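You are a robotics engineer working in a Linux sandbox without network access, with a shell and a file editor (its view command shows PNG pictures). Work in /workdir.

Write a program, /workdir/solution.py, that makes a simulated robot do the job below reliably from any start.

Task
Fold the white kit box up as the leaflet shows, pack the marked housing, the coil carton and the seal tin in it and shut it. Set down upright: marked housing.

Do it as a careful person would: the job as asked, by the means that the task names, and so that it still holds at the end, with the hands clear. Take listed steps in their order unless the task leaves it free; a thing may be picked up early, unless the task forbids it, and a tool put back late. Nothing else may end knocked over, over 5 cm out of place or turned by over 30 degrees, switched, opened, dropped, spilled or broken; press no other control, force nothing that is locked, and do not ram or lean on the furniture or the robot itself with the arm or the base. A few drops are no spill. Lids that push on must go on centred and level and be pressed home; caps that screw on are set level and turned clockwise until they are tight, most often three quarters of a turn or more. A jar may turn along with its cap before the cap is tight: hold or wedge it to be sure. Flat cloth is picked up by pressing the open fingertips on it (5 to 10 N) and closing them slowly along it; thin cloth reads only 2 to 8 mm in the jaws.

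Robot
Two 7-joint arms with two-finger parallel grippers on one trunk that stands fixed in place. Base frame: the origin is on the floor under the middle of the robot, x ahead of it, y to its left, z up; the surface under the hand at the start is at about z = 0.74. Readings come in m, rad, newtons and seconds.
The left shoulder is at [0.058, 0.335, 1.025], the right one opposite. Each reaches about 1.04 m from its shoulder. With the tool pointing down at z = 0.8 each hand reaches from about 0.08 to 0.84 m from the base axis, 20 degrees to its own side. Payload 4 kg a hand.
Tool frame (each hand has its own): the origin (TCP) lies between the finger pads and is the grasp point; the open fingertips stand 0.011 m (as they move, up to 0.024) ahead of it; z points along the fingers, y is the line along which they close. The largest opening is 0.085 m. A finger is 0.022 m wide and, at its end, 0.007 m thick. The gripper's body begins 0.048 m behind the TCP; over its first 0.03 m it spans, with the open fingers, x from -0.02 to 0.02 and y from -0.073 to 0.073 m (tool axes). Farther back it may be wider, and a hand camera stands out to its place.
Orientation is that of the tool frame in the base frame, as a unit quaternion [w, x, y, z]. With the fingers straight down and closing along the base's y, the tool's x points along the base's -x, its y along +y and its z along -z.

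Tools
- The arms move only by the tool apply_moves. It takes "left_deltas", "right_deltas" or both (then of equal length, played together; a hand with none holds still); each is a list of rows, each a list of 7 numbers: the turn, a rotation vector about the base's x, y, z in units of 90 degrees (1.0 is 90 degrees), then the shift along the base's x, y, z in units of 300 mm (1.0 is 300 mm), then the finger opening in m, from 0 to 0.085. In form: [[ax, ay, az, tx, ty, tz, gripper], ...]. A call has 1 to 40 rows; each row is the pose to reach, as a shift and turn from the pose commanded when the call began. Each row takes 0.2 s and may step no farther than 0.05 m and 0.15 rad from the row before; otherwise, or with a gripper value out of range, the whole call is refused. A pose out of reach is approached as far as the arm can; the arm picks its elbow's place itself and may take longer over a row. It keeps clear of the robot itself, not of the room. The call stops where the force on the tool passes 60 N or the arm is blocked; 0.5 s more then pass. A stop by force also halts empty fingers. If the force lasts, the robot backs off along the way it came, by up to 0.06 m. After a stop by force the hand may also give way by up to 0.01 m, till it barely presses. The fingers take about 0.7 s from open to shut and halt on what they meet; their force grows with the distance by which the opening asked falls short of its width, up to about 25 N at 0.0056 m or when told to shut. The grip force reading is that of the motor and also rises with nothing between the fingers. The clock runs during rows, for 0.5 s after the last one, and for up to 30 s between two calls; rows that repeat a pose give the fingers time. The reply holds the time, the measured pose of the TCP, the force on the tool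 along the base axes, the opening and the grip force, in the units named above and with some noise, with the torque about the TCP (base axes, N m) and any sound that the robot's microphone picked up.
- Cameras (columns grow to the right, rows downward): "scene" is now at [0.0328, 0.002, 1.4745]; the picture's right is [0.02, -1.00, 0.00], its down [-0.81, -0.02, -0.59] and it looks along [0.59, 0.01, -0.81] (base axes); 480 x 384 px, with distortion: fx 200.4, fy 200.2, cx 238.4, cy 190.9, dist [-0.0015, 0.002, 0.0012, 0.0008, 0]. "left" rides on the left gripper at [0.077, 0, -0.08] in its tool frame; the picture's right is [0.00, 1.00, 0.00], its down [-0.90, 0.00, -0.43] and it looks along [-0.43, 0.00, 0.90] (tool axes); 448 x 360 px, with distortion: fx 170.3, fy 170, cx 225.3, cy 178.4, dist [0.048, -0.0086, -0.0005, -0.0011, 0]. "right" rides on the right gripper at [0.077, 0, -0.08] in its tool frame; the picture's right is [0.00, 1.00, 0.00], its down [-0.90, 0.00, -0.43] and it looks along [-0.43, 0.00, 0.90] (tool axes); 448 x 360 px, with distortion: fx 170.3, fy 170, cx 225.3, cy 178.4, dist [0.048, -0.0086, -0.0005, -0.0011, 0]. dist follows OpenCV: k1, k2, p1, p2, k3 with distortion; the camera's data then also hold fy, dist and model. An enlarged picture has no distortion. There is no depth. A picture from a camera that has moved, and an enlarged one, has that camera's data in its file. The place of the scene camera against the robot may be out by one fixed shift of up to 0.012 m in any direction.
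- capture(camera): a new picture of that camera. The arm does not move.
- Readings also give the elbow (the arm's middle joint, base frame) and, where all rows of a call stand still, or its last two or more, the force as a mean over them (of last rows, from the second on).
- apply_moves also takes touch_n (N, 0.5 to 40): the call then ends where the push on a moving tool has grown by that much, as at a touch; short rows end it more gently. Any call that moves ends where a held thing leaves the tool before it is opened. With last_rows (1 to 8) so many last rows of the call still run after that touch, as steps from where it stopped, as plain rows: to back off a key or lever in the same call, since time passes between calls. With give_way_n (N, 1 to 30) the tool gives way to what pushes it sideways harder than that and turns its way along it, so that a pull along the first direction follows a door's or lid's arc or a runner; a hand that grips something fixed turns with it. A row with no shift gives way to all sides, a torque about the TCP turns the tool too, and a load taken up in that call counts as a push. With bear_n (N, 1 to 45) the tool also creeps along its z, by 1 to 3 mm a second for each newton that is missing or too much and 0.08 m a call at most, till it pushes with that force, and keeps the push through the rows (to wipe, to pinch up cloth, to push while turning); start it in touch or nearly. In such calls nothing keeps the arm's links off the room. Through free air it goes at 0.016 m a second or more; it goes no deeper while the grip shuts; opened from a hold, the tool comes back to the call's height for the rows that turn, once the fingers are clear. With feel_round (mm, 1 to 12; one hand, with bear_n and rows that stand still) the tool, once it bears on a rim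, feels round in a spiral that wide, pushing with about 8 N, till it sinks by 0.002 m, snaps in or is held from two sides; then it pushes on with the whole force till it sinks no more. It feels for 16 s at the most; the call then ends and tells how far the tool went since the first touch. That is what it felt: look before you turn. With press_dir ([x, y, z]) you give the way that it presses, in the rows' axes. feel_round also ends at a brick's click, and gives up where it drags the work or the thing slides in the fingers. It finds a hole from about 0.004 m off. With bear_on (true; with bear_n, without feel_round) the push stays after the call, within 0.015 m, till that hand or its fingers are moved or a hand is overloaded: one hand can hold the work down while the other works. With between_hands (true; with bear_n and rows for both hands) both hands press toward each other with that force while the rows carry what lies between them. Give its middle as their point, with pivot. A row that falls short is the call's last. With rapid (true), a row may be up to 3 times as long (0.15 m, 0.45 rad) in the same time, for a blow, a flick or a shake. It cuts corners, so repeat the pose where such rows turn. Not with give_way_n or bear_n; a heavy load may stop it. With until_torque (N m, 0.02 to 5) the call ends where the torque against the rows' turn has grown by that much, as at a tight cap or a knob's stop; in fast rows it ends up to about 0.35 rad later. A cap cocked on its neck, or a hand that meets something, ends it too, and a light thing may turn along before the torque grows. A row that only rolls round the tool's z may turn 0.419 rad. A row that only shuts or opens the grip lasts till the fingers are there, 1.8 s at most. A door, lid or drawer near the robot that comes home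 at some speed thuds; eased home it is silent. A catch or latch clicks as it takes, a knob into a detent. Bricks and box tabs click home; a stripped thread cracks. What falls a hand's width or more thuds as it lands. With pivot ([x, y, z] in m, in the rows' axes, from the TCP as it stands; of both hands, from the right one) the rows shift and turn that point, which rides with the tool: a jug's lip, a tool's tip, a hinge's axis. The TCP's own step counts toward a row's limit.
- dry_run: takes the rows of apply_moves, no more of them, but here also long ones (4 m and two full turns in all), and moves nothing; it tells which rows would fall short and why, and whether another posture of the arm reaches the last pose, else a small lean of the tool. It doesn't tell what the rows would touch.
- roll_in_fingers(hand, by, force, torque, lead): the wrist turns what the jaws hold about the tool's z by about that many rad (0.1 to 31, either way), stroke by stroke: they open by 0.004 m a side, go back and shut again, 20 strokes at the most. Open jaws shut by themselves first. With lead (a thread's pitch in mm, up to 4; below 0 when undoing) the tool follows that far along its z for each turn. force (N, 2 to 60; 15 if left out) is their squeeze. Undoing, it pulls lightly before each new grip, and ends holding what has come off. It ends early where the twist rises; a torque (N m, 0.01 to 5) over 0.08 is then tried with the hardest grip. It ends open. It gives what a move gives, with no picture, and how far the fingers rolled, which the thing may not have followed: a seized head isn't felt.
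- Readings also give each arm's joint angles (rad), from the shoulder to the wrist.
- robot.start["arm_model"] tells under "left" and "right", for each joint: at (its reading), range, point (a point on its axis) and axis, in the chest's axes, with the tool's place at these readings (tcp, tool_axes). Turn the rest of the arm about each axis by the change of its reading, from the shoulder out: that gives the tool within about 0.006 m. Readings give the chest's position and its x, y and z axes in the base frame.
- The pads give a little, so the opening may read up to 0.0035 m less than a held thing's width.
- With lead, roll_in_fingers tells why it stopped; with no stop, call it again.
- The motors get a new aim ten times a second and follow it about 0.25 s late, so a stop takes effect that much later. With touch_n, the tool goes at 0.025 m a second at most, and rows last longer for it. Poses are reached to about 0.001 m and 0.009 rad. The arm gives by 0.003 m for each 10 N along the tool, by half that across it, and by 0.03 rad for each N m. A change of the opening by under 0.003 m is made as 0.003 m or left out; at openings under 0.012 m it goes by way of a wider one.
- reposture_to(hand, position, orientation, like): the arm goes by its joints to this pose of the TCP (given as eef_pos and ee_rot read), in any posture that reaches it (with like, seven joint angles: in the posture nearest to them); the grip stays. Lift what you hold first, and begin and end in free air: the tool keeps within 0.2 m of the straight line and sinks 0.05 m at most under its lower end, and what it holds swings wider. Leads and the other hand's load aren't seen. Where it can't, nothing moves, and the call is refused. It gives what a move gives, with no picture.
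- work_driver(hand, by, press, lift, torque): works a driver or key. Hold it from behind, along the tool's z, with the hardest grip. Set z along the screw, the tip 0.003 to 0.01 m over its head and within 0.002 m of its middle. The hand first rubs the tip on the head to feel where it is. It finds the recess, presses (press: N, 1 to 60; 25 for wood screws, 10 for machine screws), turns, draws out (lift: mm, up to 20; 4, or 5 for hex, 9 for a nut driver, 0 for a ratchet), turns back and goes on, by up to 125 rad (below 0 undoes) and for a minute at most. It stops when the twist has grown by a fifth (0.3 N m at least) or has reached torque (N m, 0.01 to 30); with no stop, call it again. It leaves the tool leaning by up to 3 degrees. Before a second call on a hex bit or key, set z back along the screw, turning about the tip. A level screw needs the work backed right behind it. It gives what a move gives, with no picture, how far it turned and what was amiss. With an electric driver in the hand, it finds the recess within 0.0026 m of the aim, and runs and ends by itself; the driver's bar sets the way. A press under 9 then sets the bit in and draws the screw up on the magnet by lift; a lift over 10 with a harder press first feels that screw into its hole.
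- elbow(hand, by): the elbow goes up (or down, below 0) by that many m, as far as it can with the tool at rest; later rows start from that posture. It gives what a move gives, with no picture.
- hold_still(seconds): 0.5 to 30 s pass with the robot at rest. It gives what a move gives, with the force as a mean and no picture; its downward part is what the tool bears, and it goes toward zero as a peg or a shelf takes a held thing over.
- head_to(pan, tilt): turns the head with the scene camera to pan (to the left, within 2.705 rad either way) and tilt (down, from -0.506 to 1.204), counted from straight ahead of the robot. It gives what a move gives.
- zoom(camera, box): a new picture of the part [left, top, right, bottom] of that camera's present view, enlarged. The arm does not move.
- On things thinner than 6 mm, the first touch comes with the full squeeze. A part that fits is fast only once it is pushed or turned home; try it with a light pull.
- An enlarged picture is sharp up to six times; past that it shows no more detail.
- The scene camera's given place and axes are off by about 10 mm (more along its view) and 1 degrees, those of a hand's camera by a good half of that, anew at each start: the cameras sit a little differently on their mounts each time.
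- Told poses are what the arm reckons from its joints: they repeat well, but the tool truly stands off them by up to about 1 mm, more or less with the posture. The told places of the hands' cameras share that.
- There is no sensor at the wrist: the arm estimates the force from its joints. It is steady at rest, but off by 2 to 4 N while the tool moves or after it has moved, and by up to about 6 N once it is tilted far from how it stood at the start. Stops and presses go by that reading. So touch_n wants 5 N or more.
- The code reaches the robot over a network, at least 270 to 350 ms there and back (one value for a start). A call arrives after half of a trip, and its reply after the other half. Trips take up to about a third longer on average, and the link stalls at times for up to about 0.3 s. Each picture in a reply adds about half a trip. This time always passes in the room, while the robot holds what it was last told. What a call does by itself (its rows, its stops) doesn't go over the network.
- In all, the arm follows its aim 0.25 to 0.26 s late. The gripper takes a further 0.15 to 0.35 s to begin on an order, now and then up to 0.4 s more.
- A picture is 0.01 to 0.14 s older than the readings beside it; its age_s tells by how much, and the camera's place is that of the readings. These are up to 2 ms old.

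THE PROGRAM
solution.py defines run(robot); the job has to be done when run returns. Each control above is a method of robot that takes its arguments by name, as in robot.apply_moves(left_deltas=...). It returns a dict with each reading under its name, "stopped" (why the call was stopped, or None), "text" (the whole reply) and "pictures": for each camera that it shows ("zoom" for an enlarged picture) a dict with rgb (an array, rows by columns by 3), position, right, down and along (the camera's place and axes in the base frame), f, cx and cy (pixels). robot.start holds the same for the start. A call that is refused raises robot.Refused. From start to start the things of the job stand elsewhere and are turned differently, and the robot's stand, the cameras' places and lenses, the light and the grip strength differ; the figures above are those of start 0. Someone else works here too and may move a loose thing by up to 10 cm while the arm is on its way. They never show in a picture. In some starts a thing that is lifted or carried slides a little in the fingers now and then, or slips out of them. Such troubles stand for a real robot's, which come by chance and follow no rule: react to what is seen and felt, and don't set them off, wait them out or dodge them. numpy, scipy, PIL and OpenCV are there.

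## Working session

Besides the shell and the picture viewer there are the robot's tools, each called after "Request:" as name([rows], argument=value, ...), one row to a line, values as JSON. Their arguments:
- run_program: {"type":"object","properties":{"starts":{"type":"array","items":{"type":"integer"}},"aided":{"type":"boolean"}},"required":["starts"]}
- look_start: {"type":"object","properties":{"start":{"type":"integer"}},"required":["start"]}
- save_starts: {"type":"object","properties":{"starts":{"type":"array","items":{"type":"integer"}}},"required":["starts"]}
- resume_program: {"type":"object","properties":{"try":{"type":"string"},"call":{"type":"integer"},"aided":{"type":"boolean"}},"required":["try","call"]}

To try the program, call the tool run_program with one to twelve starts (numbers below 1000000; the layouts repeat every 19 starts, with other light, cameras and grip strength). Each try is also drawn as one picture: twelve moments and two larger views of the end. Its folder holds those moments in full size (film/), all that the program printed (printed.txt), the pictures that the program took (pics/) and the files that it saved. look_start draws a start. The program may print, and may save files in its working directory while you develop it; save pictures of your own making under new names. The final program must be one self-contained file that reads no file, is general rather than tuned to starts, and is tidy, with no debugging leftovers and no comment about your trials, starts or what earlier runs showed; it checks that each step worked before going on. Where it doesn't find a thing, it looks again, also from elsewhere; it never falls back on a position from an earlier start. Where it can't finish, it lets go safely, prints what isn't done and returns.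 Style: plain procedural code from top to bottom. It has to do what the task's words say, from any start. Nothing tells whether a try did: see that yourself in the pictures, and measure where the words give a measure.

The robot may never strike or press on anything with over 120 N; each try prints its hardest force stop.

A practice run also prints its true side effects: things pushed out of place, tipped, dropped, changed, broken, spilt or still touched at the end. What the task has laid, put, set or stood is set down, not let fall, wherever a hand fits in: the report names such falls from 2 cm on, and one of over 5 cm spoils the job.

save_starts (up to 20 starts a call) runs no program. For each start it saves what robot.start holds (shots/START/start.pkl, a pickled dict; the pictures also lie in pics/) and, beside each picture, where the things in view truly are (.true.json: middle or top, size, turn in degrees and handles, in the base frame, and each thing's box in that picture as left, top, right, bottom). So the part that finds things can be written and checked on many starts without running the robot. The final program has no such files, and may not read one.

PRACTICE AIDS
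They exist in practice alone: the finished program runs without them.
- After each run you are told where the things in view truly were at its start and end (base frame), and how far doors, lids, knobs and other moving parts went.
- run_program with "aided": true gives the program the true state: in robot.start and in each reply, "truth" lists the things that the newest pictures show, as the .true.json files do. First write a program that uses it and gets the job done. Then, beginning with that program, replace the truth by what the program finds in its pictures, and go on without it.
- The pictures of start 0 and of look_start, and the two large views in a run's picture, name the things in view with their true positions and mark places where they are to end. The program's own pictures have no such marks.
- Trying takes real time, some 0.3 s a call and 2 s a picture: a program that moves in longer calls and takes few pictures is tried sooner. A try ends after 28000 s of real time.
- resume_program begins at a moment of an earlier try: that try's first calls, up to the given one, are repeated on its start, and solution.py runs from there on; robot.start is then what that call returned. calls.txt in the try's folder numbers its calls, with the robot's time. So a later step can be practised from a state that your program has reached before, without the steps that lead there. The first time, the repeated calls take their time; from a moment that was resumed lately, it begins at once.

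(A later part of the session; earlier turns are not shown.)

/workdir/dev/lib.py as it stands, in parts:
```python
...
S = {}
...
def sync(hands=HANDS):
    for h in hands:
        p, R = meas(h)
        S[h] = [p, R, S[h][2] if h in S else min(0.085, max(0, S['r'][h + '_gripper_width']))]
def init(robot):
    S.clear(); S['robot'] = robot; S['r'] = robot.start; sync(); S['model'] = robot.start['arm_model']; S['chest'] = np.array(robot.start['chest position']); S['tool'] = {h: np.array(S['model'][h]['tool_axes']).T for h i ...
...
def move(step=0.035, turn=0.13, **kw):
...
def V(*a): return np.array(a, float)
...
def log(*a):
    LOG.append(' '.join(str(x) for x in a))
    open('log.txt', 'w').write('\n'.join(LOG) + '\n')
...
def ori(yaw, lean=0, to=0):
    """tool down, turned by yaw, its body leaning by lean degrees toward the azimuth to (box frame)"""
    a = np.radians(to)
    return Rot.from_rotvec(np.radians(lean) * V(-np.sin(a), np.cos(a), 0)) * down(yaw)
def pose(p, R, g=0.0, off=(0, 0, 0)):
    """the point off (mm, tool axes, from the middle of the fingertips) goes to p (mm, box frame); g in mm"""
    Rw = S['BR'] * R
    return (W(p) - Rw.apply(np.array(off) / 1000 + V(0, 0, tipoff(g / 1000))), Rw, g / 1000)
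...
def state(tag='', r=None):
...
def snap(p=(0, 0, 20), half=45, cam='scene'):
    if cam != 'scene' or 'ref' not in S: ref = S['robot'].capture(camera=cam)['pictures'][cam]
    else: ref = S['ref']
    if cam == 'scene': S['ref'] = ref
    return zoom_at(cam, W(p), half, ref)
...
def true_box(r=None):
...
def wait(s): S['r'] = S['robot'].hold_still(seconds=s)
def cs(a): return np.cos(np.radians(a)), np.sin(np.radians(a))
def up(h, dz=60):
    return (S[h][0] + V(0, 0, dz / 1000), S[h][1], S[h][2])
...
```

View /workdir/pics/a.png

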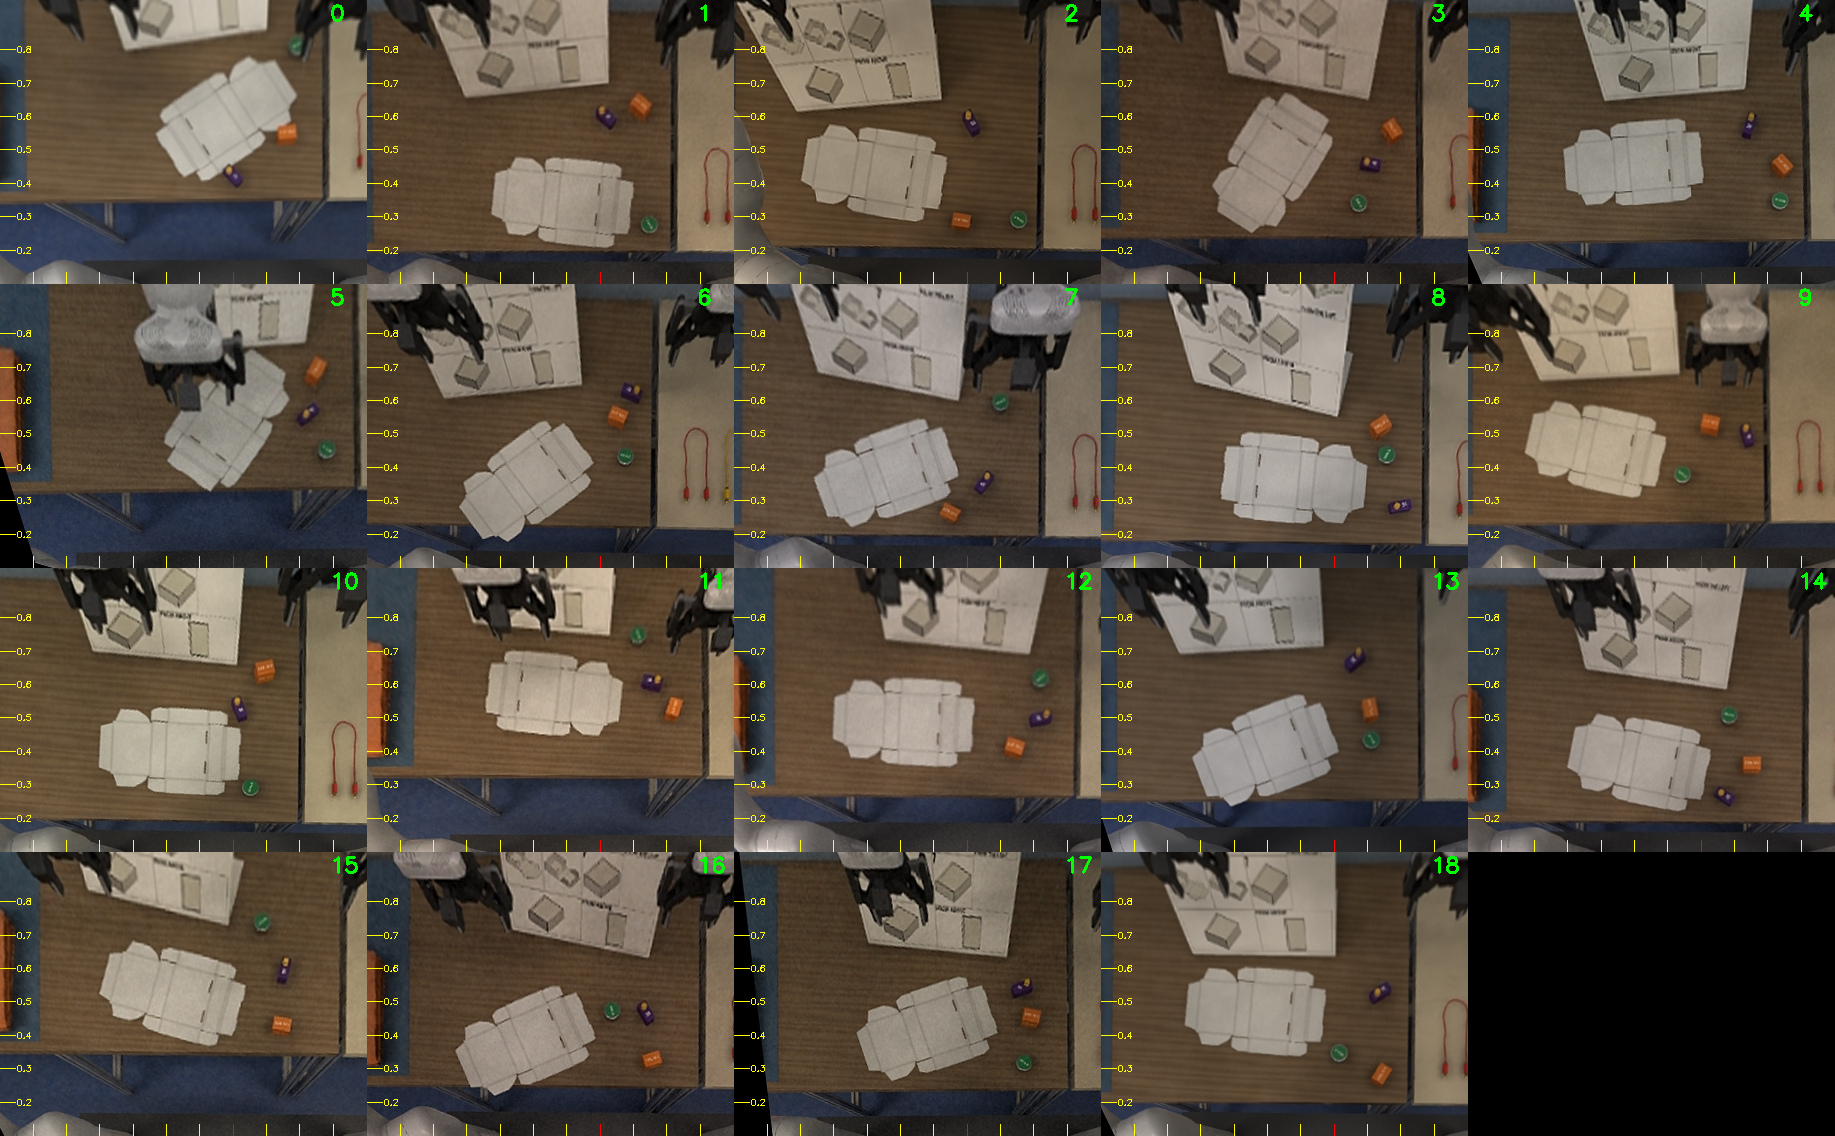

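```bash
cd /workdir && cat dev/lib.py && cat dev/steps.py && cat dev/e4.py && cat dev/last.sh
```

```text
import numpy as np, cv2
from scipy.spatial.transform import Rotation as Rot
np.set_printoptions(precision=4, suppress=True, linewidth=200)
S = {}
HANDS = ('left', 'right')
def quat(q): return Rot.from_quat([q[1], q[2], q[3], q[0]])
def meas(h): return np.array(S['r'][h + '_eef_pos']), quat(S['r'][h + '_ee_rot'])
def sync(hands=HANDS):
    for h in hands:
        p, R = meas(h)
        S[h] = [p, R, S[h][2] if h in S else min(0.085, max(0, S['r'][h + '_gripper_width']))]
def init(robot):
    S.clear(); S['robot'] = robot; S['r'] = robot.start; sync(); S['model'] = robot.start['arm_model']; S['chest'] = np.array(robot.start['chest position']); S['tool'] = {h: np.array(S['model'][h]['tool_axes']).T for h in HANDS}
def rows_for(paths, step, turn):
    n = max(len(p) for p in paths.values())
    out = {h: [] for h in paths}
    cur = {h: tuple(S[h]) for h in paths}
    for i in range(n):
        nxt = {h: paths[h][min(i, len(paths[h]) - 1)] for h in paths}
        k = 1
        for h in paths:
            k = max(k, int(np.ceil(np.linalg.norm(nxt[h][0] - cur[h][0]) / step - 1e-9)), int(np.ceil((nxt[h][1] * cur[h][1].inv()).magnitude() / turn - 1e-9)))
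        for h in paths:
            w = (nxt[h][1] * cur[h][1].inv()).as_rotvec()
            for j in range(1, k + 1):
                out[h].append((cur[h][0] + (nxt[h][0] - cur[h][0]) * j / k, Rot.from_rotvec(w * j / k) * cur[h][1], nxt[h][2]))
        cur = nxt
    return out
def move(step=0.035, turn=0.13, **kw):
    paths = {h: kw.pop(h) for h in HANDS if h in kw}
    paths = {h: (p if isinstance(p, list) else [p]) for h, p in paths.items()}
    rows = rows_for(paths, step, turn)
    n = len(next(iter(rows.values())))
    i = 0
    while i < n:
        j = i + 1
        while j < min(n, i + 40) and all((rows[h][j][1] * S[h][1].inv()).magnitude() < 2.8 for h in rows): j += 1
        args = {h + '_deltas': [[float(v) for v in np.r_[(R * S[h][1].inv()).as_rotvec() / (np.pi / 2), (p - S[h][0]) / 0.3, g]] for p, R, g in rows[h][i:j]] for h in rows}
        r = S['r'] = S['robot'].apply_moves(**args, **kw)
        for h in rows: S[h] = list(rows[h][j - 1])
        note(r)
        if r['stopped']:
            pass
            sync(rows.keys())
            return r
        i = j
    return r
def down(yaw):
    return Rot.from_euler('z', yaw, degrees=True) * Rot.from_euler('y', 180, degrees=True)
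def V(*a): return np.array(a, float)
def project(p, P):
    d = np.asarray(P) - p['position']
    return np.stack([p['cx'] + p['f'] * (d @ p['right']) / (d @ p['along']), p['cy'] + p.get('fy', p['f']) * (d @ p['down']) / (d @ p['along'])], -1)
def zoom_at(cam, P, half, ref=None):
    ref = ref or S['robot'].capture(camera=cam)['pictures'][cam]
    u, v = project(ref, P)
    H, W = ref['rgb'].shape[:2]
    hv = half * H / W
    u = min(max(u, half), W - half); v = min(max(v, hv), H - hv)
    r = S['robot'].zoom(camera=cam, box=[int(u - half), int(v - hv), int(u + half), int(v + hv)])
    return r
LOG = []
def log(*a):
    LOG.append(' '.join(str(x) for x in a))
    open('log.txt', 'w').write('\n'.join(LOG) + '\n')
CAM = Rot.from_euler('y', 25.5, degrees=True)
def cam_at(P, R, g=0.085): return (np.array(P) - R.apply([0.077, 0, -0.08]), R, g)
# ---- box frame helpers (mm, z from the table) ----
def set_box(x, y, yaw, z=0.74):
    S['Bp'] = V(x, y, z); S['BR'] = Rot.from_euler('z', yaw, degrees=True)
def W(p): return S['Bp'] + S['BR'].apply(np.asarray(p, float) / 1000)
def Bx(P): return S['BR'].inv().apply(np.asarray(P) - S['Bp']) * 1000
def tipoff(g): return 0.0097 + np.sqrt(0.0575 ** 2 - (g / 2 - 0.0055) ** 2) - 0.044
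def ori(yaw, lean=0, to=0):
    """tool down, turned by yaw, its body leaning by lean degrees toward the azimuth to (box frame)"""
    a = np.radians(to)
    return Rot.from_rotvec(np.radians(lean) * V(-np.sin(a), np.cos(a), 0)) * down(yaw)
def pose(p, R, g=0.0, off=(0, 0, 0)):
    """the point off (mm, tool axes, from the middle of the fingertips) goes to p (mm, box frame); g in mm"""
    Rw = S['BR'] * R
    return (W(p) - Rw.apply(np.array(off) / 1000 + V(0, 0, tipoff(g / 1000))), Rw, g / 1000)
def tip(h, off=(0, 0, 0)):
    p, R = meas(h)
    return Bx(p + R.apply(np.array(off) / 1000 + V(0, 0, tipoff(max(0, min(0.085, S['r'][h + '_gripper_width']))))))
def force(h): return S['BR'].inv().apply(S['r'][h + '_wrist_force'])
SHORT = {'left side': 'Ls', 'right side': 'Rs', 'left front ear': 'LFe', 'right front ear': 'RFe', 'left back ear': 'LBe', 'right back ear': 'RBe', 'front wall': 'F', 'wall top': 'T', 'inner wall': 'I', 'back wall': 'B', 'lid': 'Lid', 'lid flap': 'Fl', 'left lid wing': 'Lw', 'right lid wing': 'Rw'}
def state(tag='', r=None):
    r = r or S['r']; a = {}; b = ''
    for t in r.get('truth', []):
        if 'moves' in t and t['name'][14:] in SHORT: a[SHORT[t['name'][14:]]] = t['now']
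        if t['name'] == 'white kit box': b = 'box %d,%d,%d %.0f' % (*np.round(Bx(t['centre'])), t['yaw']) + (' tilt%s' % t['tilt'] if t['tilt'] else '')
    f = lambda v: ','.join('%.1f' % x for x in v)
    log('%s | t%.0f' % (tag, S['r']['t']), ' '.join('%s=%.0f' % (k, a[k]) for k in SHORT.values() if k in a and abs(a[k]) > 0.6), b,
        '| L', f(tip('left')), 'F' + ','.join('%.0f' % x for x in force('left')), 'g%.1f' % (S['r']['left_gripper_width'] * 1000), 'R', f(tip('right')), 'F' + ','.join('%.0f' % x for x in force('right')), 'g%.1f' % (S['r']['right_gripper_width'] * 1000), (S['r']['stopped'] or '')[:60])
    return a
def snap(p=(0, 0, 20), half=45, cam='scene'):
    if cam != 'scene' or 'ref' not in S: ref = S['robot'].capture(camera=cam)['pictures'][cam]
    else: ref = S['ref']
    if cam == 'scene': S['ref'] = ref
    return zoom_at(cam, W(p), half, ref)
PIV = {'left side': (-81.5, 0), 'right side': (81.5, 0), 'front wall': (0, -61.5), 'back wall': (0, 61.5)}
def true_box(r=None):
    T = (r or S['r'])['truth']
    for t in T:
        if t['name'] == 'white kit box': c = V(*t['centre'][:2]); yaw = t['yaw']
    ys = [yaw]
    for t in T:
        n = t['name'][14:]
        if n in PIV:
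            a = np.degrees(np.arctan2(t['pivot'][1] - c[1], t['pivot'][0] - c[0]) - np.arctan2(PIV[n][1], PIV[n][0]))
            ys.append(yaw + (a - yaw + 180) % 360 - 180)
    set_box(c[0], c[1], np.mean(ys))
def wait(s): S['r'] = S['robot'].hold_still(seconds=s)
def cs(a): return np.cos(np.radians(a)), np.sin(np.radians(a))
def up(h, dz=60):
    return (S[h][0] + V(0, 0, dz / 1000), S[h][1], S[h][2])
def hold(n=2): return move(left=[tuple(S['left'])] * n)

def note(r):
    for l in r['text'].split('\n'):
        k = l.split(':')[0]
        if l.strip() and k not in r: log('   NOTE', l[:420])
    for k in r:
        if k not in robot_keys(): log('   KEY', k, str(r[k])[:300])
def robot_keys(): return set(S['robot'].start) | {'truth', "left joints allow a turn about the tool's z of", "right joints allow a turn about the tool's z of"}
def fk(h, q):
    m = S['model'][h]
    R = np.eye(3); t = np.zeros(3); P = []; A = []
    for p, a, d in zip(np.array(m['point']), np.array(m['axis']), np.asarray(q) - m['at']):
        P.append(R @ p + t); A.append(R @ a)
        Q = Rot.from_rotvec(a / np.linalg.norm(a) * d).as_matrix()
        t = t + R @ (p - Q @ p); R = R @ Q
    c = S['chest']
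    return R @ m['tcp'] + t + c, Rot.from_matrix(R @ S['tool'][h]), np.array(P) + c, np.array(A)
def ik(h, p, R, q, swivel=35):
    """joint angles near q that reach the pose, the elbow swung outward by swivel degrees"""
    q = np.array(q, float); sg = 1 if h == 'left' else -1
    def err(q):
        t, Rt, P, A = fk(h, q)
        n = P[5] - P[1]; n /= np.linalg.norm(n)
        o = sg * np.cross([0, 0, 1], n); o /= np.linalg.norm(o)
        u = sg * np.cross(n, o); e = P[3] - P[1]
        return np.r_[p - t, 0.3 * (R * Rt.inv()).as_rotvec(), 0.1 * (np.radians(swivel) - np.arctan2(e @ o, e @ u))]
    for _ in range(40):
        e = err(q)
        if np.abs(e).max() < 2e-4: break
        J = np.array([(e - err(q + d)) / 1e-5 for d in np.eye(7) * 1e-5]).T
        d = J.T @ np.linalg.solve(J @ J.T + 1e-4 * np.eye(7), e)
        q += d * min(1, 0.5 / np.abs(d).max())
    return (q + np.pi) % (2 * np.pi) - np.pi, np.linalg.norm(e[:6])
def finger_at(hinge, out, yaw, g):
    """poses for the outer finger's inner tip edge at u (outward from the hinge), z"""
    c, s = cs(out)
    side = np.sign(down(yaw).apply([0, 1, 0]) @ V(c, s, 0))
    def fin(u, z, t=0, g=g):
        return pose((hinge[0] + c * u, hinge[1] + s * u, z), ori(yaw, t, out), g, (0, side * g / 2, 0))
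    return fin
def press(h, p, R):
    move(**{h: [pose((p[0], p[1], 15), R)]})
    move(**{h: [pose((p[0], p[1], -5), R)]}, step=0.005)
def shift(h, d):
    return (S[h][0] + S['BR'].apply(V(*d)) / 1000, S[h][1], S[h][2])
def break_crease(h, o, fin, R, out, pre=11, top=40, tag=''):
    c, s = cs(out)
    move(**{h: [fin(R + 5, 12, 12)]})
    move(**{h: [fin(R + 3, 0.5, 12)] * 2}, step=0.006)
    def arc(a): return fin(R * cs(a)[0] - pre, 1 + R * cs(a)[1] - a / 20, 12)
    back = tuple(S[o])
    move(**{h: [arc(0)] * 2, o: shift(o, (c * pre * .55, s * pre * .55, 0))}, step=0.004); state(tag + ' push')
    move(**{h: [arc(a) for a in np.linspace(5, top, 8)]}, step=0.006); state(tag + ' arc')
    move(**{h: [fin(R + 7, R * cs(top)[1] - 3, 12), fin(R + 7, 4, 15)], o: back}, step=0.01); state(tag + ' rel')
def fold_over(h, fin, R, amax, dwell, tag='', lean=0):
    r = R - 10
    def arc(a):
        c, s = cs(a); return fin(r * c + 1.5 * s, 1.5 + r * s - 1.5 * c, max(lean, 20 - max(0, a - 45) / 2))
    move(**{h: [fin(R, 4, 20)] + [arc(a) for a in np.linspace(15, amax, 12)]}, step=0.012); state(tag + ' over')
    wait(dwell); state(tag + ' held')
    move(**{h: [arc(a) for a in np.linspace(amax, 70, 5)[1:]]}, step=0.02)
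    move(**{h: up(h, 40)}); state(tag + ' rest')
def sides():
    RL = ori(0, 35, 90)
    move(left=pose((0, 48, 80), RL), right=finger_at((-81.5, -15), 180, 90, 85)(47, 80, 12))
    press('left', (0, 48), RL)
    for sx in (-1, 1):
        true_box()
        out = 90 - 90 * sx
        fin = finger_at((81.5 * sx, -15), out, 90, 85)
        move(right=fin(47, 70, 12))
        break_crease('right', 'left', fin, 41.8, out, tag='side')
        true_box()
        fold_over('right', fin, 41.8, 142, 7, 'side')
def ear(h, sx, sy, yaw, amax, lean=0, to=0):
    """closed fingers sweep the ear round its upright hinge"""
    def at(a, r=36, z=14):
        c, s = cs(a)
        # along the ear, and its outer normal
        e = V(-sx * s, sy * c); n = V(sx * c, sy * s)
        p = V(sx * 84, sy * 58.3) + e * r + n * 13
        return pose((p[0], p[1], z), ori(yaw, lean, to))
    move(**{h: at(-15, z=70)})
    move(**{h: at(-15)})
    move(**{h: [at(a) for a in np.arange(0, 91, 15)]}, step=0.012); state('ear 90')
    move(**{h: [at(a) for a in np.linspace(100, amax, 4)]}, step=0.012); state('ear over')
    wait(5); state('ear held')
    move(**{h: [at(a) for a in np.linspace(amax, 70, 4)[1:]] + [at(70, z=70)]}, step=0.02); state('ear rest')
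def run(robot):
    init(robot); true_box()
    state('start')
    fin = finger_at((81.5, -15), 0, 90, 85)
    rows=rows_for({'right':[fin(47,70,12),fin(47,12,12)]},0.035,0.13)['right']
    h='right'
    r=robot.dry_run(right_deltas=[[float(v) for v in np.r_[(R * S[h][1].inv()).as_rotvec() / (np.pi / 2), (p - S[h][0]) / 0.3, g]] for p, R, g in rows])
    log(r['text'])
    move(right=fin(47, 70, 12)); state('a')
    log(S['r']['text'])
    snap(half=100)
#!/bin/bash
# usage: last.sh [cols] : prints the log of the newest run and tiles its zooms
cd /workdir; d=$(ls -d runs/* | sort | tail -1); echo $d
cat $d/log.txt 2>/dev/null | sed -E "$2"; grep -v '^$' $d/printed.txt | tail -15 | cut -c1-300
python3 - "$d" "${1:-3}" <<'PY'
import cv2,numpy as np,glob,sys
F=sorted(glob.glob(sys.argv[1]+'/pics/*zoom.png')); c=int(sys.argv[2])
if F:
    I=[]
    for f in F[-12:]:
        x=cv2.resize(cv2.imread(f),(480,384)); x=(255*np.clip(x/np.percentile(x,99.5),0,1)**0.8).astype('uint8')
        cv2.putText(x,f.split('/')[-1][:3],(5,15),0,0.5,(0,255,255)); I.append(x)
    c=min(c,len(I))
    while len(I)%c: I.append(I[0]*0)
    cv2.imwrite('pics/z.png',np.vstack([np.hstack(I[i:i+c]) for i in range(0,len(I),c)]))
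PY
```

```bash
cd /workdir && ls runs && cat runs/015_start12/calls.txt | cut -c1-220 | head -80 && cat runs/015_start12/log.txt | head -80
```

```text
002_start2
003_start12
004_start12
005_start12
006_start12
007_start12
008_start12
009_start12
010_start12
011_start12
012_start12
013_start12
014_start12
015_start12
1 4.2 s apply_moves
2 5.5 s apply_moves
3 7.1 s apply_moves
4 8.8 s apply_moves
5 10.0 s apply_moves
6 11.4 s apply_moves
7 13.2 s apply_moves
8 15.6 s apply_moves
9 17.5 s apply_moves
10 22.5 s apply_moves
11 30.3 s hold_still
12 32.1 s apply_moves
13 33.3 s apply_moves
14 33.6 s dry_run
15 34.8 s apply_moves
16 35.1 s capture
17 35.6 s zoom
start | t33 Ls=79 LFe=-1 LBe=-1 box 0,0,1 -2 | L -0.1,47.7,4.8 F-0,1,23 g0.0 R -54.1,-14.7,76.4 F1,-1,-1 g85.1 
right hand would fall short: row 2, 3, 4, 5, 6, 7 (row 2: joint 7 at its end (1 is at the shoulder); short by 0.019 m and 0.052 rad; another posture of the arm reaches the last pose)
   KEY right hand out of reach, approached as far as the arm can row 2 (row 2: joint 7 at its end (1 is at the shoulder); short by 0.019 m and 0.052 rad)
a | t35 Ls=79 LFe=-1 LBe=-1 box 0,0,1 -2 | L -0.1,47.8,4.8 F-0,1,23 g0.0 R -15.3,-15.7,77.1 F1,0,-0 g85.1 
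t: 34.8
left_eef_pos: [0.4598, 0.213, 0.7635]
left_ee_rot: [-0.003, 0.025, 0.953, -0.303]
left_wrist_force: [0.0, 1.1, 22.7]
left_torque: [0.19, 0.55, 0.18]
left_gripper_width: 0.0
left_grasp_force: 20.9
left_joint angles: [-0.794, 1.178, -1.045, 1.962, 0.651, 0.546, 2.735]
left_elbow: [0.3249, 0.612, 1.1912]
right_eef_pos: [0.4419, 0.1368, 0.8268]
right_ee_rot: [0.012, -0.695, 0.719, -0.014]
right_wrist_force: [1.1, 0.3, -0.2]
right_torque: [-0.04, 0.19, 0.06]
right_gripper_width: 0.0851
right_grasp_force: 0.3
right_joint angles: [0.421, 1.454, -1.693, 1.183, 1.543, 1.733, 3.068]
right_elbow: [0.4461, -0.171, 1.08]
right hand out of reach, approached as far as the arm can: row 2 (row 2: joint 7 at its end (1 is at the shoulder); short by 0.019 m and 0.052 rad)
right joints allow a turn about the tool's z of: [6.109, 0.0]
chest position: [-0.0002, -0.0003, 1.0249]
chest axes: [[1.0, 0.0, 0.0003], [0.0, 1.0, 0.0002], [-0.0003, -0.0002, 1.0]]
head pan, tilt: [0.079, 1.049]
```

View /workdir/start0/pics/000_scene.png

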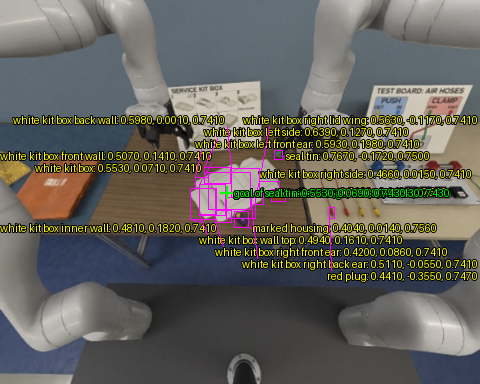

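```bash
cd /workdir && ls pics dev runs/014_start12 runs/014_start12/film && python3 -c "
import json
for t in json.load(open('shots/12/pics/000_scene.true.json')): print(t)
" | cut -c1-400 | head -40
```

```text
dev:
e1.py
e2.py
e3.py
e4.py
k1.py
last.sh
lib.py
rect.py
steps.py
top.py

pics:
a.png
all_scene.png
b.png
leaflet.png
z.png

runs/014_start12:
calls.txt
film
film.png
log.txt
pics
printed.txt
solution.py

runs/014_start12/film:
00_0s.png
01_5s.png
02_17s.png
03_22s.png
04_30s.png
05_36s.png
06_52s.png
07_54s.png
08_60s.png
09_67s.png
10_83s.png
11_86s.png
time_s
things
```

View /workdir/pics/leaflet.png

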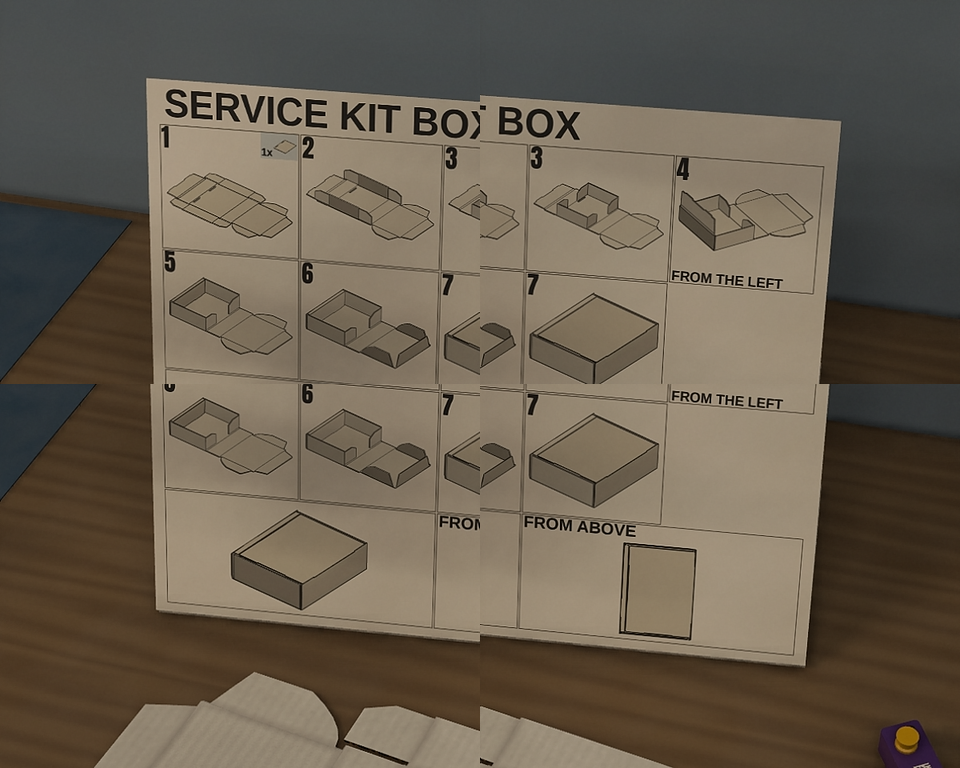

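View /workdir/runs/014_start12/film.png

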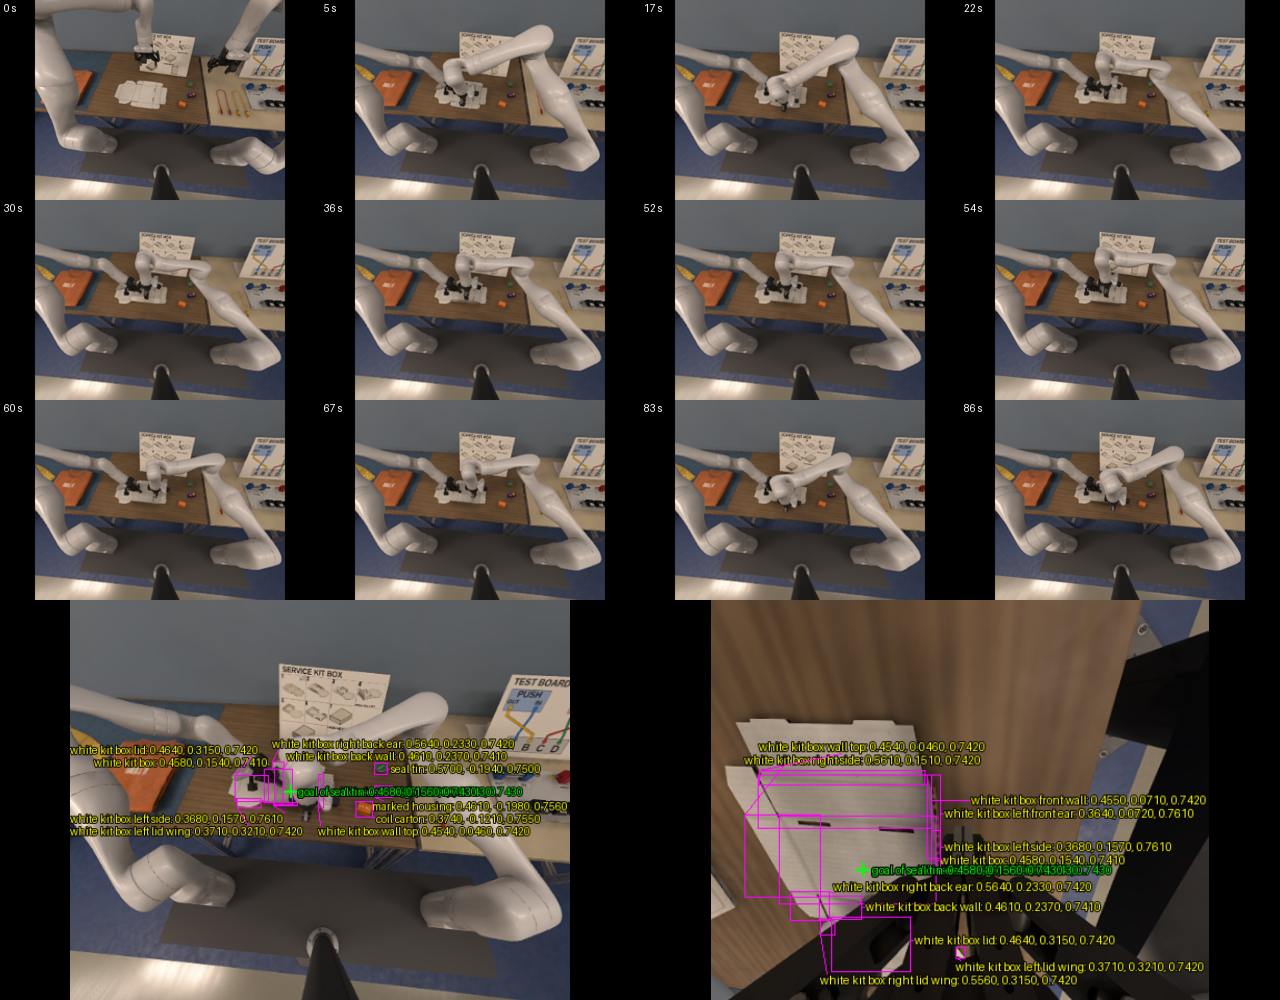

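```bash
cd /workdir && python3 - <<'E'
import re
s=open('dev/lib.py').read()
s=s.replace("""        if r['stopped']:
            pass
            sync(rows.keys())
            return r
""","""        if r['stopped'] or any('out of reach' in k for k in r):
            sync(rows.keys())
            if not r['stopped'] and not S.get('lax'): raise RuntimeError('reach')
            return r
""")
open('dev/lib.py','w').write(s)
E
cat > dev/steps2.py <<'E'
def shift(h, d):
    return (S[h][0] + S['BR'].apply(V(*d)) / 1000, S[h][1], S[h][2])
def press(h, p, R, z=-5):
    move(**{h: [pose((p[0], p[1], 15), R), pose((p[0], p[1], 8), R)] + [pose((p[0], p[1], zz), R) for zz in np.linspace(4, z, 3)]})
def side_finger(hx, y, sx):
    def fin(u, z, t=0):
        return pose((sx * (hx + u), y, z), ori(0, t, 90 - 90 * sx), 0, (11 * sx, 0, 0))
    return fin
def break_crease(h, o, fin, R, out, pre=11, top=40, t=3, z0=0.0, tag=''):
    c, s = cs(out)
    move(**{h: [fin(R + 5, 12, t)]})
    move(**{h: [fin(R + 3, z0, t)] * 2}, step=0.006)
    def arc(a): return fin(R * cs(a)[0] - pre, z0 + 0.5 + R * cs(a)[1] - a / 20, t)
    back = tuple(S[o])
    move(**{h: [arc(0)] * 2, o: shift(o, (c * pre * .55, s * pre * .55, 0))}, step=0.004); state(tag + ' push')
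    move(**{h: [arc(a) for a in np.linspace(5, top, 8)]}, step=0.006); state(tag + ' arc')
    move(**{h: [fin(R + 7, R * cs(top)[1] - 3, t), fin(R + 7, 4, t)], o: back}, step=0.01); state(tag + ' rel')
def fold_over(h, fin, R, amax, dwell, tag='', t0=8, lean=0, z0=3):
    r = R - 10
    def arc(a):
        c, s = cs(a); return fin(r * c + 1.5 * s, 1.5 + r * s - 1.5 * c, max(lean, t0 - max(0, a - 45) / 2))
    move(**{h: [fin(R, z0, t0)] + [arc(a) for a in np.linspace(15, amax, 12)]}, step=0.012); state(tag + ' over')
    wait(dwell); state(tag + ' held')
    move(**{h: [arc(a) for a in np.linspace(amax, 70, 5)[1:]]}, step=0.02)
    move(**{h: up(h, 40)}); state(tag + ' rest')
def sides():
    RR = ori(0, 35, -90)
    move(right=pose((0, -42, 80), RR), left=side_finger(81.5, 25, -1)(47, 80, 3))
    press('right', (0, -42), RR)
    for sx in (-1, 1):
        true_box()
        fin = side_finger(81.5, 25, sx)
        move(left=fin(47, 70, 3))
        break_crease('left', 'right', fin, 41.8, 90 - 90 * sx, tag='side')
        true_box()
        fold_over('left', fin, 41.8, 142, 7, 'side')
E
cat > dev/e5.py <<'E'
def run(robot):
    init(robot); true_box(); state('start')
    try:
        sides()
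    except RuntimeError as e: log('ERR', e)
    snap(half=60)
E
cat dev/lib.py dev/steps2.py dev/e5.py > solution.py
```

```text
(no output)
```

Request:
run_program(starts=[12], aided=true)

```text
start 12: the program ran to its end; ended at 56 s after 24 calls; force stops 0; side effects: kit box is still touched; picture: runs/016_start12/film.png
truly, at the start (base frame, m): white kit box middle [0.454, 0.152, 0.741], turned -3.0 degrees; marked housing middle [0.461, -0.198, 0.756], turned 101.0 degrees; white kit box inside top [0.454, 0.153, 0.743], turned -3.0 degrees; coil carton middle [0.374, -0.121, 0.755], turned 73.0 degrees; seal tin middle [0.57, -0.194, 0.75], turned -49.0 degrees; white kit box right side middle [0.557, 0.147, 0.741], turned to 0.0 degrees (shut 90.0, open 0.0); white kit box right front ear middle [0.553, 0.062, 0.741], turned to -0.0 degrees (shut 90.0, open 0.0); white kit box front wall middle [0.45, 0.069, 0.741], turned to -0.0 degrees (shut 90.0, open 0.0); white kit box right back ear middle [0.561, 0.229, 0.741], turned to 0.0 degrees (shut 90.0, open 0.0); white kit box wall top middle [0.449, 0.044, 0.741], turned to -0.0 degrees (shut 90.0, open 0.0); white kit box back wall middle [0.458, 0.235, 0.741], turned to -0.0 degrees (shut 90.0, open 0.0); white kit box inner wall middle [0.448, 0.019, 0.741], turned to 0.0 degrees (shut 90.0, open 0.0); white kit box left side middle [0.351, 0.157, 0.741], turned to 0.0 degrees (shut 90.0, open 0.0); leaflet middle [0.769, 0.034, 0.873], turned -96.0 degrees; white kit box right lid wing middle [0.555, 0.311, 0.741], turned to 0.0 degrees (shut 90.0, open 0.0); white kit box left front ear middle [0.347, 0.072, 0.741], turned to -0.0 degrees (shut 90.0, open 0.0)
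truly, at the end (base frame, m): white kit box middle [0.457, 0.153, 0.741], turned -3.0 degrees; marked housing middle [0.461, -0.198, 0.756], turned 101.0 degrees; white kit box inside top [0.457, 0.155, 0.743], turned -3.0 degrees; coil carton middle [0.374, -0.121, 0.755], turned 73.0 degrees; seal tin middle [0.57, -0.194, 0.75], turned -49.0 degrees; white kit box front wall middle [0.452, 0.07, 0.742], turned to 0.1 degrees (shut 90.0, open 0.0); white kit box wall top middle [0.451, 0.045, 0.742], turned to -0.0 degrees (shut 90.0, open 0.0); white kit box inner wall middle [0.45, 0.021, 0.742], turned to -0.0 degrees (shut 90.0, open 0.0); white kit box right side middle [0.56, 0.148, 0.742], turned to 0.0 degrees (shut 90.0, open 0.0); white kit box right back ear middle [0.564, 0.23, 0.742], turned to 0.0 degrees (shut 90.0, open 0.0); white kit box left front ear middle [0.349, 0.074, 0.742], turned to 0.1 degrees (shut 90.0, open 0.0); white kit box right front ear middle [0.555, 0.063, 0.742], turned to 0.1 degrees (shut 90.0, open 0.0); white kit box left side middle [0.354, 0.159, 0.742], turned to 0.1 degrees (shut 90.0, open 0.0); white kit box back wall middle [0.461, 0.236, 0.742], turned to 0.0 degrees (shut 90.0, open 0.0); white kit box right lid wing middle [0.558, 0.312, 0.742], turned to 0.0 degrees (shut 90.0, open 0.0); white kit box left back ear middle [0.358, 0.241, 0.742], turned to 0.1 degrees (shut 90.0, open 0.0)
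truly, parts that move: white kit box right side turns from 90 (shut) to 0 (open) degrees: 0 at the start, 0 to 0.7 on the way, 0 at the end; white kit box right front ear turns from 90 (shut) to 0 (open) degrees: -0 at the start, -0 to 0.1 on the way, 0.1 at the end; white kit box front wall turns from 90 (shut) to 0 (open) degrees: -0 at the start, -0 to 0.1 on the way, 0.1 at the end; white kit box right back ear turns from 90 (shut) to 0 (open) degrees: 0 at the start, 0 to 0 on the way, 0 at the end; white kit box wall top turns from 90 (shut) to 0 (open) degrees: -0 at the start, -0 to -0 on the way, -0 at the end; white kit box back wall turns from 90 (shut) to 0 (open) degrees: -0 at the start, -0 to -0 on the way, 0 at the end; white kit box inner wall turns from 90 (shut) to 0 (open) degrees: 0 at the start, 0 to 0 on the way, -0 at the end; white kit box left side turns from 90 (shut) to 0 (open) degrees: 0 at the start, 0 to 0.1 on the way, 0.1 at the end
```

```bash
cd /workdir && dev/last.sh
```

```text
runs/016_start12
start | t0  box 0,0,1 -3 | L 74.3,-16.6,231.3 F0,0,0 g85.1 R 35.1,-427.9,263.7 F0,0,0 g85.1 
side push | t11  box 2,0,1 -4 | L -132.6,25.9,1.5 F-16,-1,12 g0.0 R 0.8,-41.7,4.6 F9,-2,14 g0.0 
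side arc | t13  box 5,-1,1 -6 | L -113.0,24.7,24.5 F1,-1,-1 g0.0 R 0.5,-41.6,4.5 F7,-1,15 g0.0 
side rel | t15  box 5,0,1 -6 | L -141.3,25.2,3.4 F1,-0,1 g0.0 R 0.4,-41.5,4.5 F1,-2,16 g0.0 
side over | t19  box 0,0,1 -6 | L -68.6,24.7,21.9 F0,-1,0 g0.0 R -2.3,-41.8,4.5 F2,-2,17 g0.0 
side held | t27  box 0,0,1 -6 | L -68.6,24.7,22.3 F0,-1,0 g0.0 R -2.3,-41.7,4.5 F2,-1,17 g0.0 
side rest | t29  box 0,0,1 -6 | L -105.0,24.7,70.7 F0,-1,-1 g0.0 R -2.2,-41.6,4.5 F2,-1,17 g0.0 
side push | t36 Rs=1 box -3,1,1 -4 | L 132.3,29.4,2.5 F13,3,0 g0.0 R -3.1,-40.2,4.6 F-6,-4,16 g0.0 
side arc | t39  box -2,1,1 -3 | L 113.9,25.0,24.8 F0,-1,-1 g0.0 R -1.2,-39.7,4.5 F-5,-1,16 g0.0 
side rel | t41  box -2,1,1 -3 | L 141.5,24.2,3.4 F1,-1,1 g0.0 R -1.2,-39.7,4.5 F2,2,14 g0.0 
side over | t44  box 0,0,1 -3 | L 68.7,25.1,22.8 F1,-2,-0 g0.0 R -1.0,-40.5,4.6 F1,1,14 g0.0 
side held | t52  box 0,0,1 -3 | L 68.8,25.0,22.8 F1,-1,-0 g0.0 R -1.0,-40.6,4.6 F2,1,14 g0.0 
side rest | t55  box 0,0,1 -3 | L 104.5,25.3,71.2 F0,-1,-1 g0.0 R -1.0,-40.6,4.6 F2,1,14 g0.0 
```

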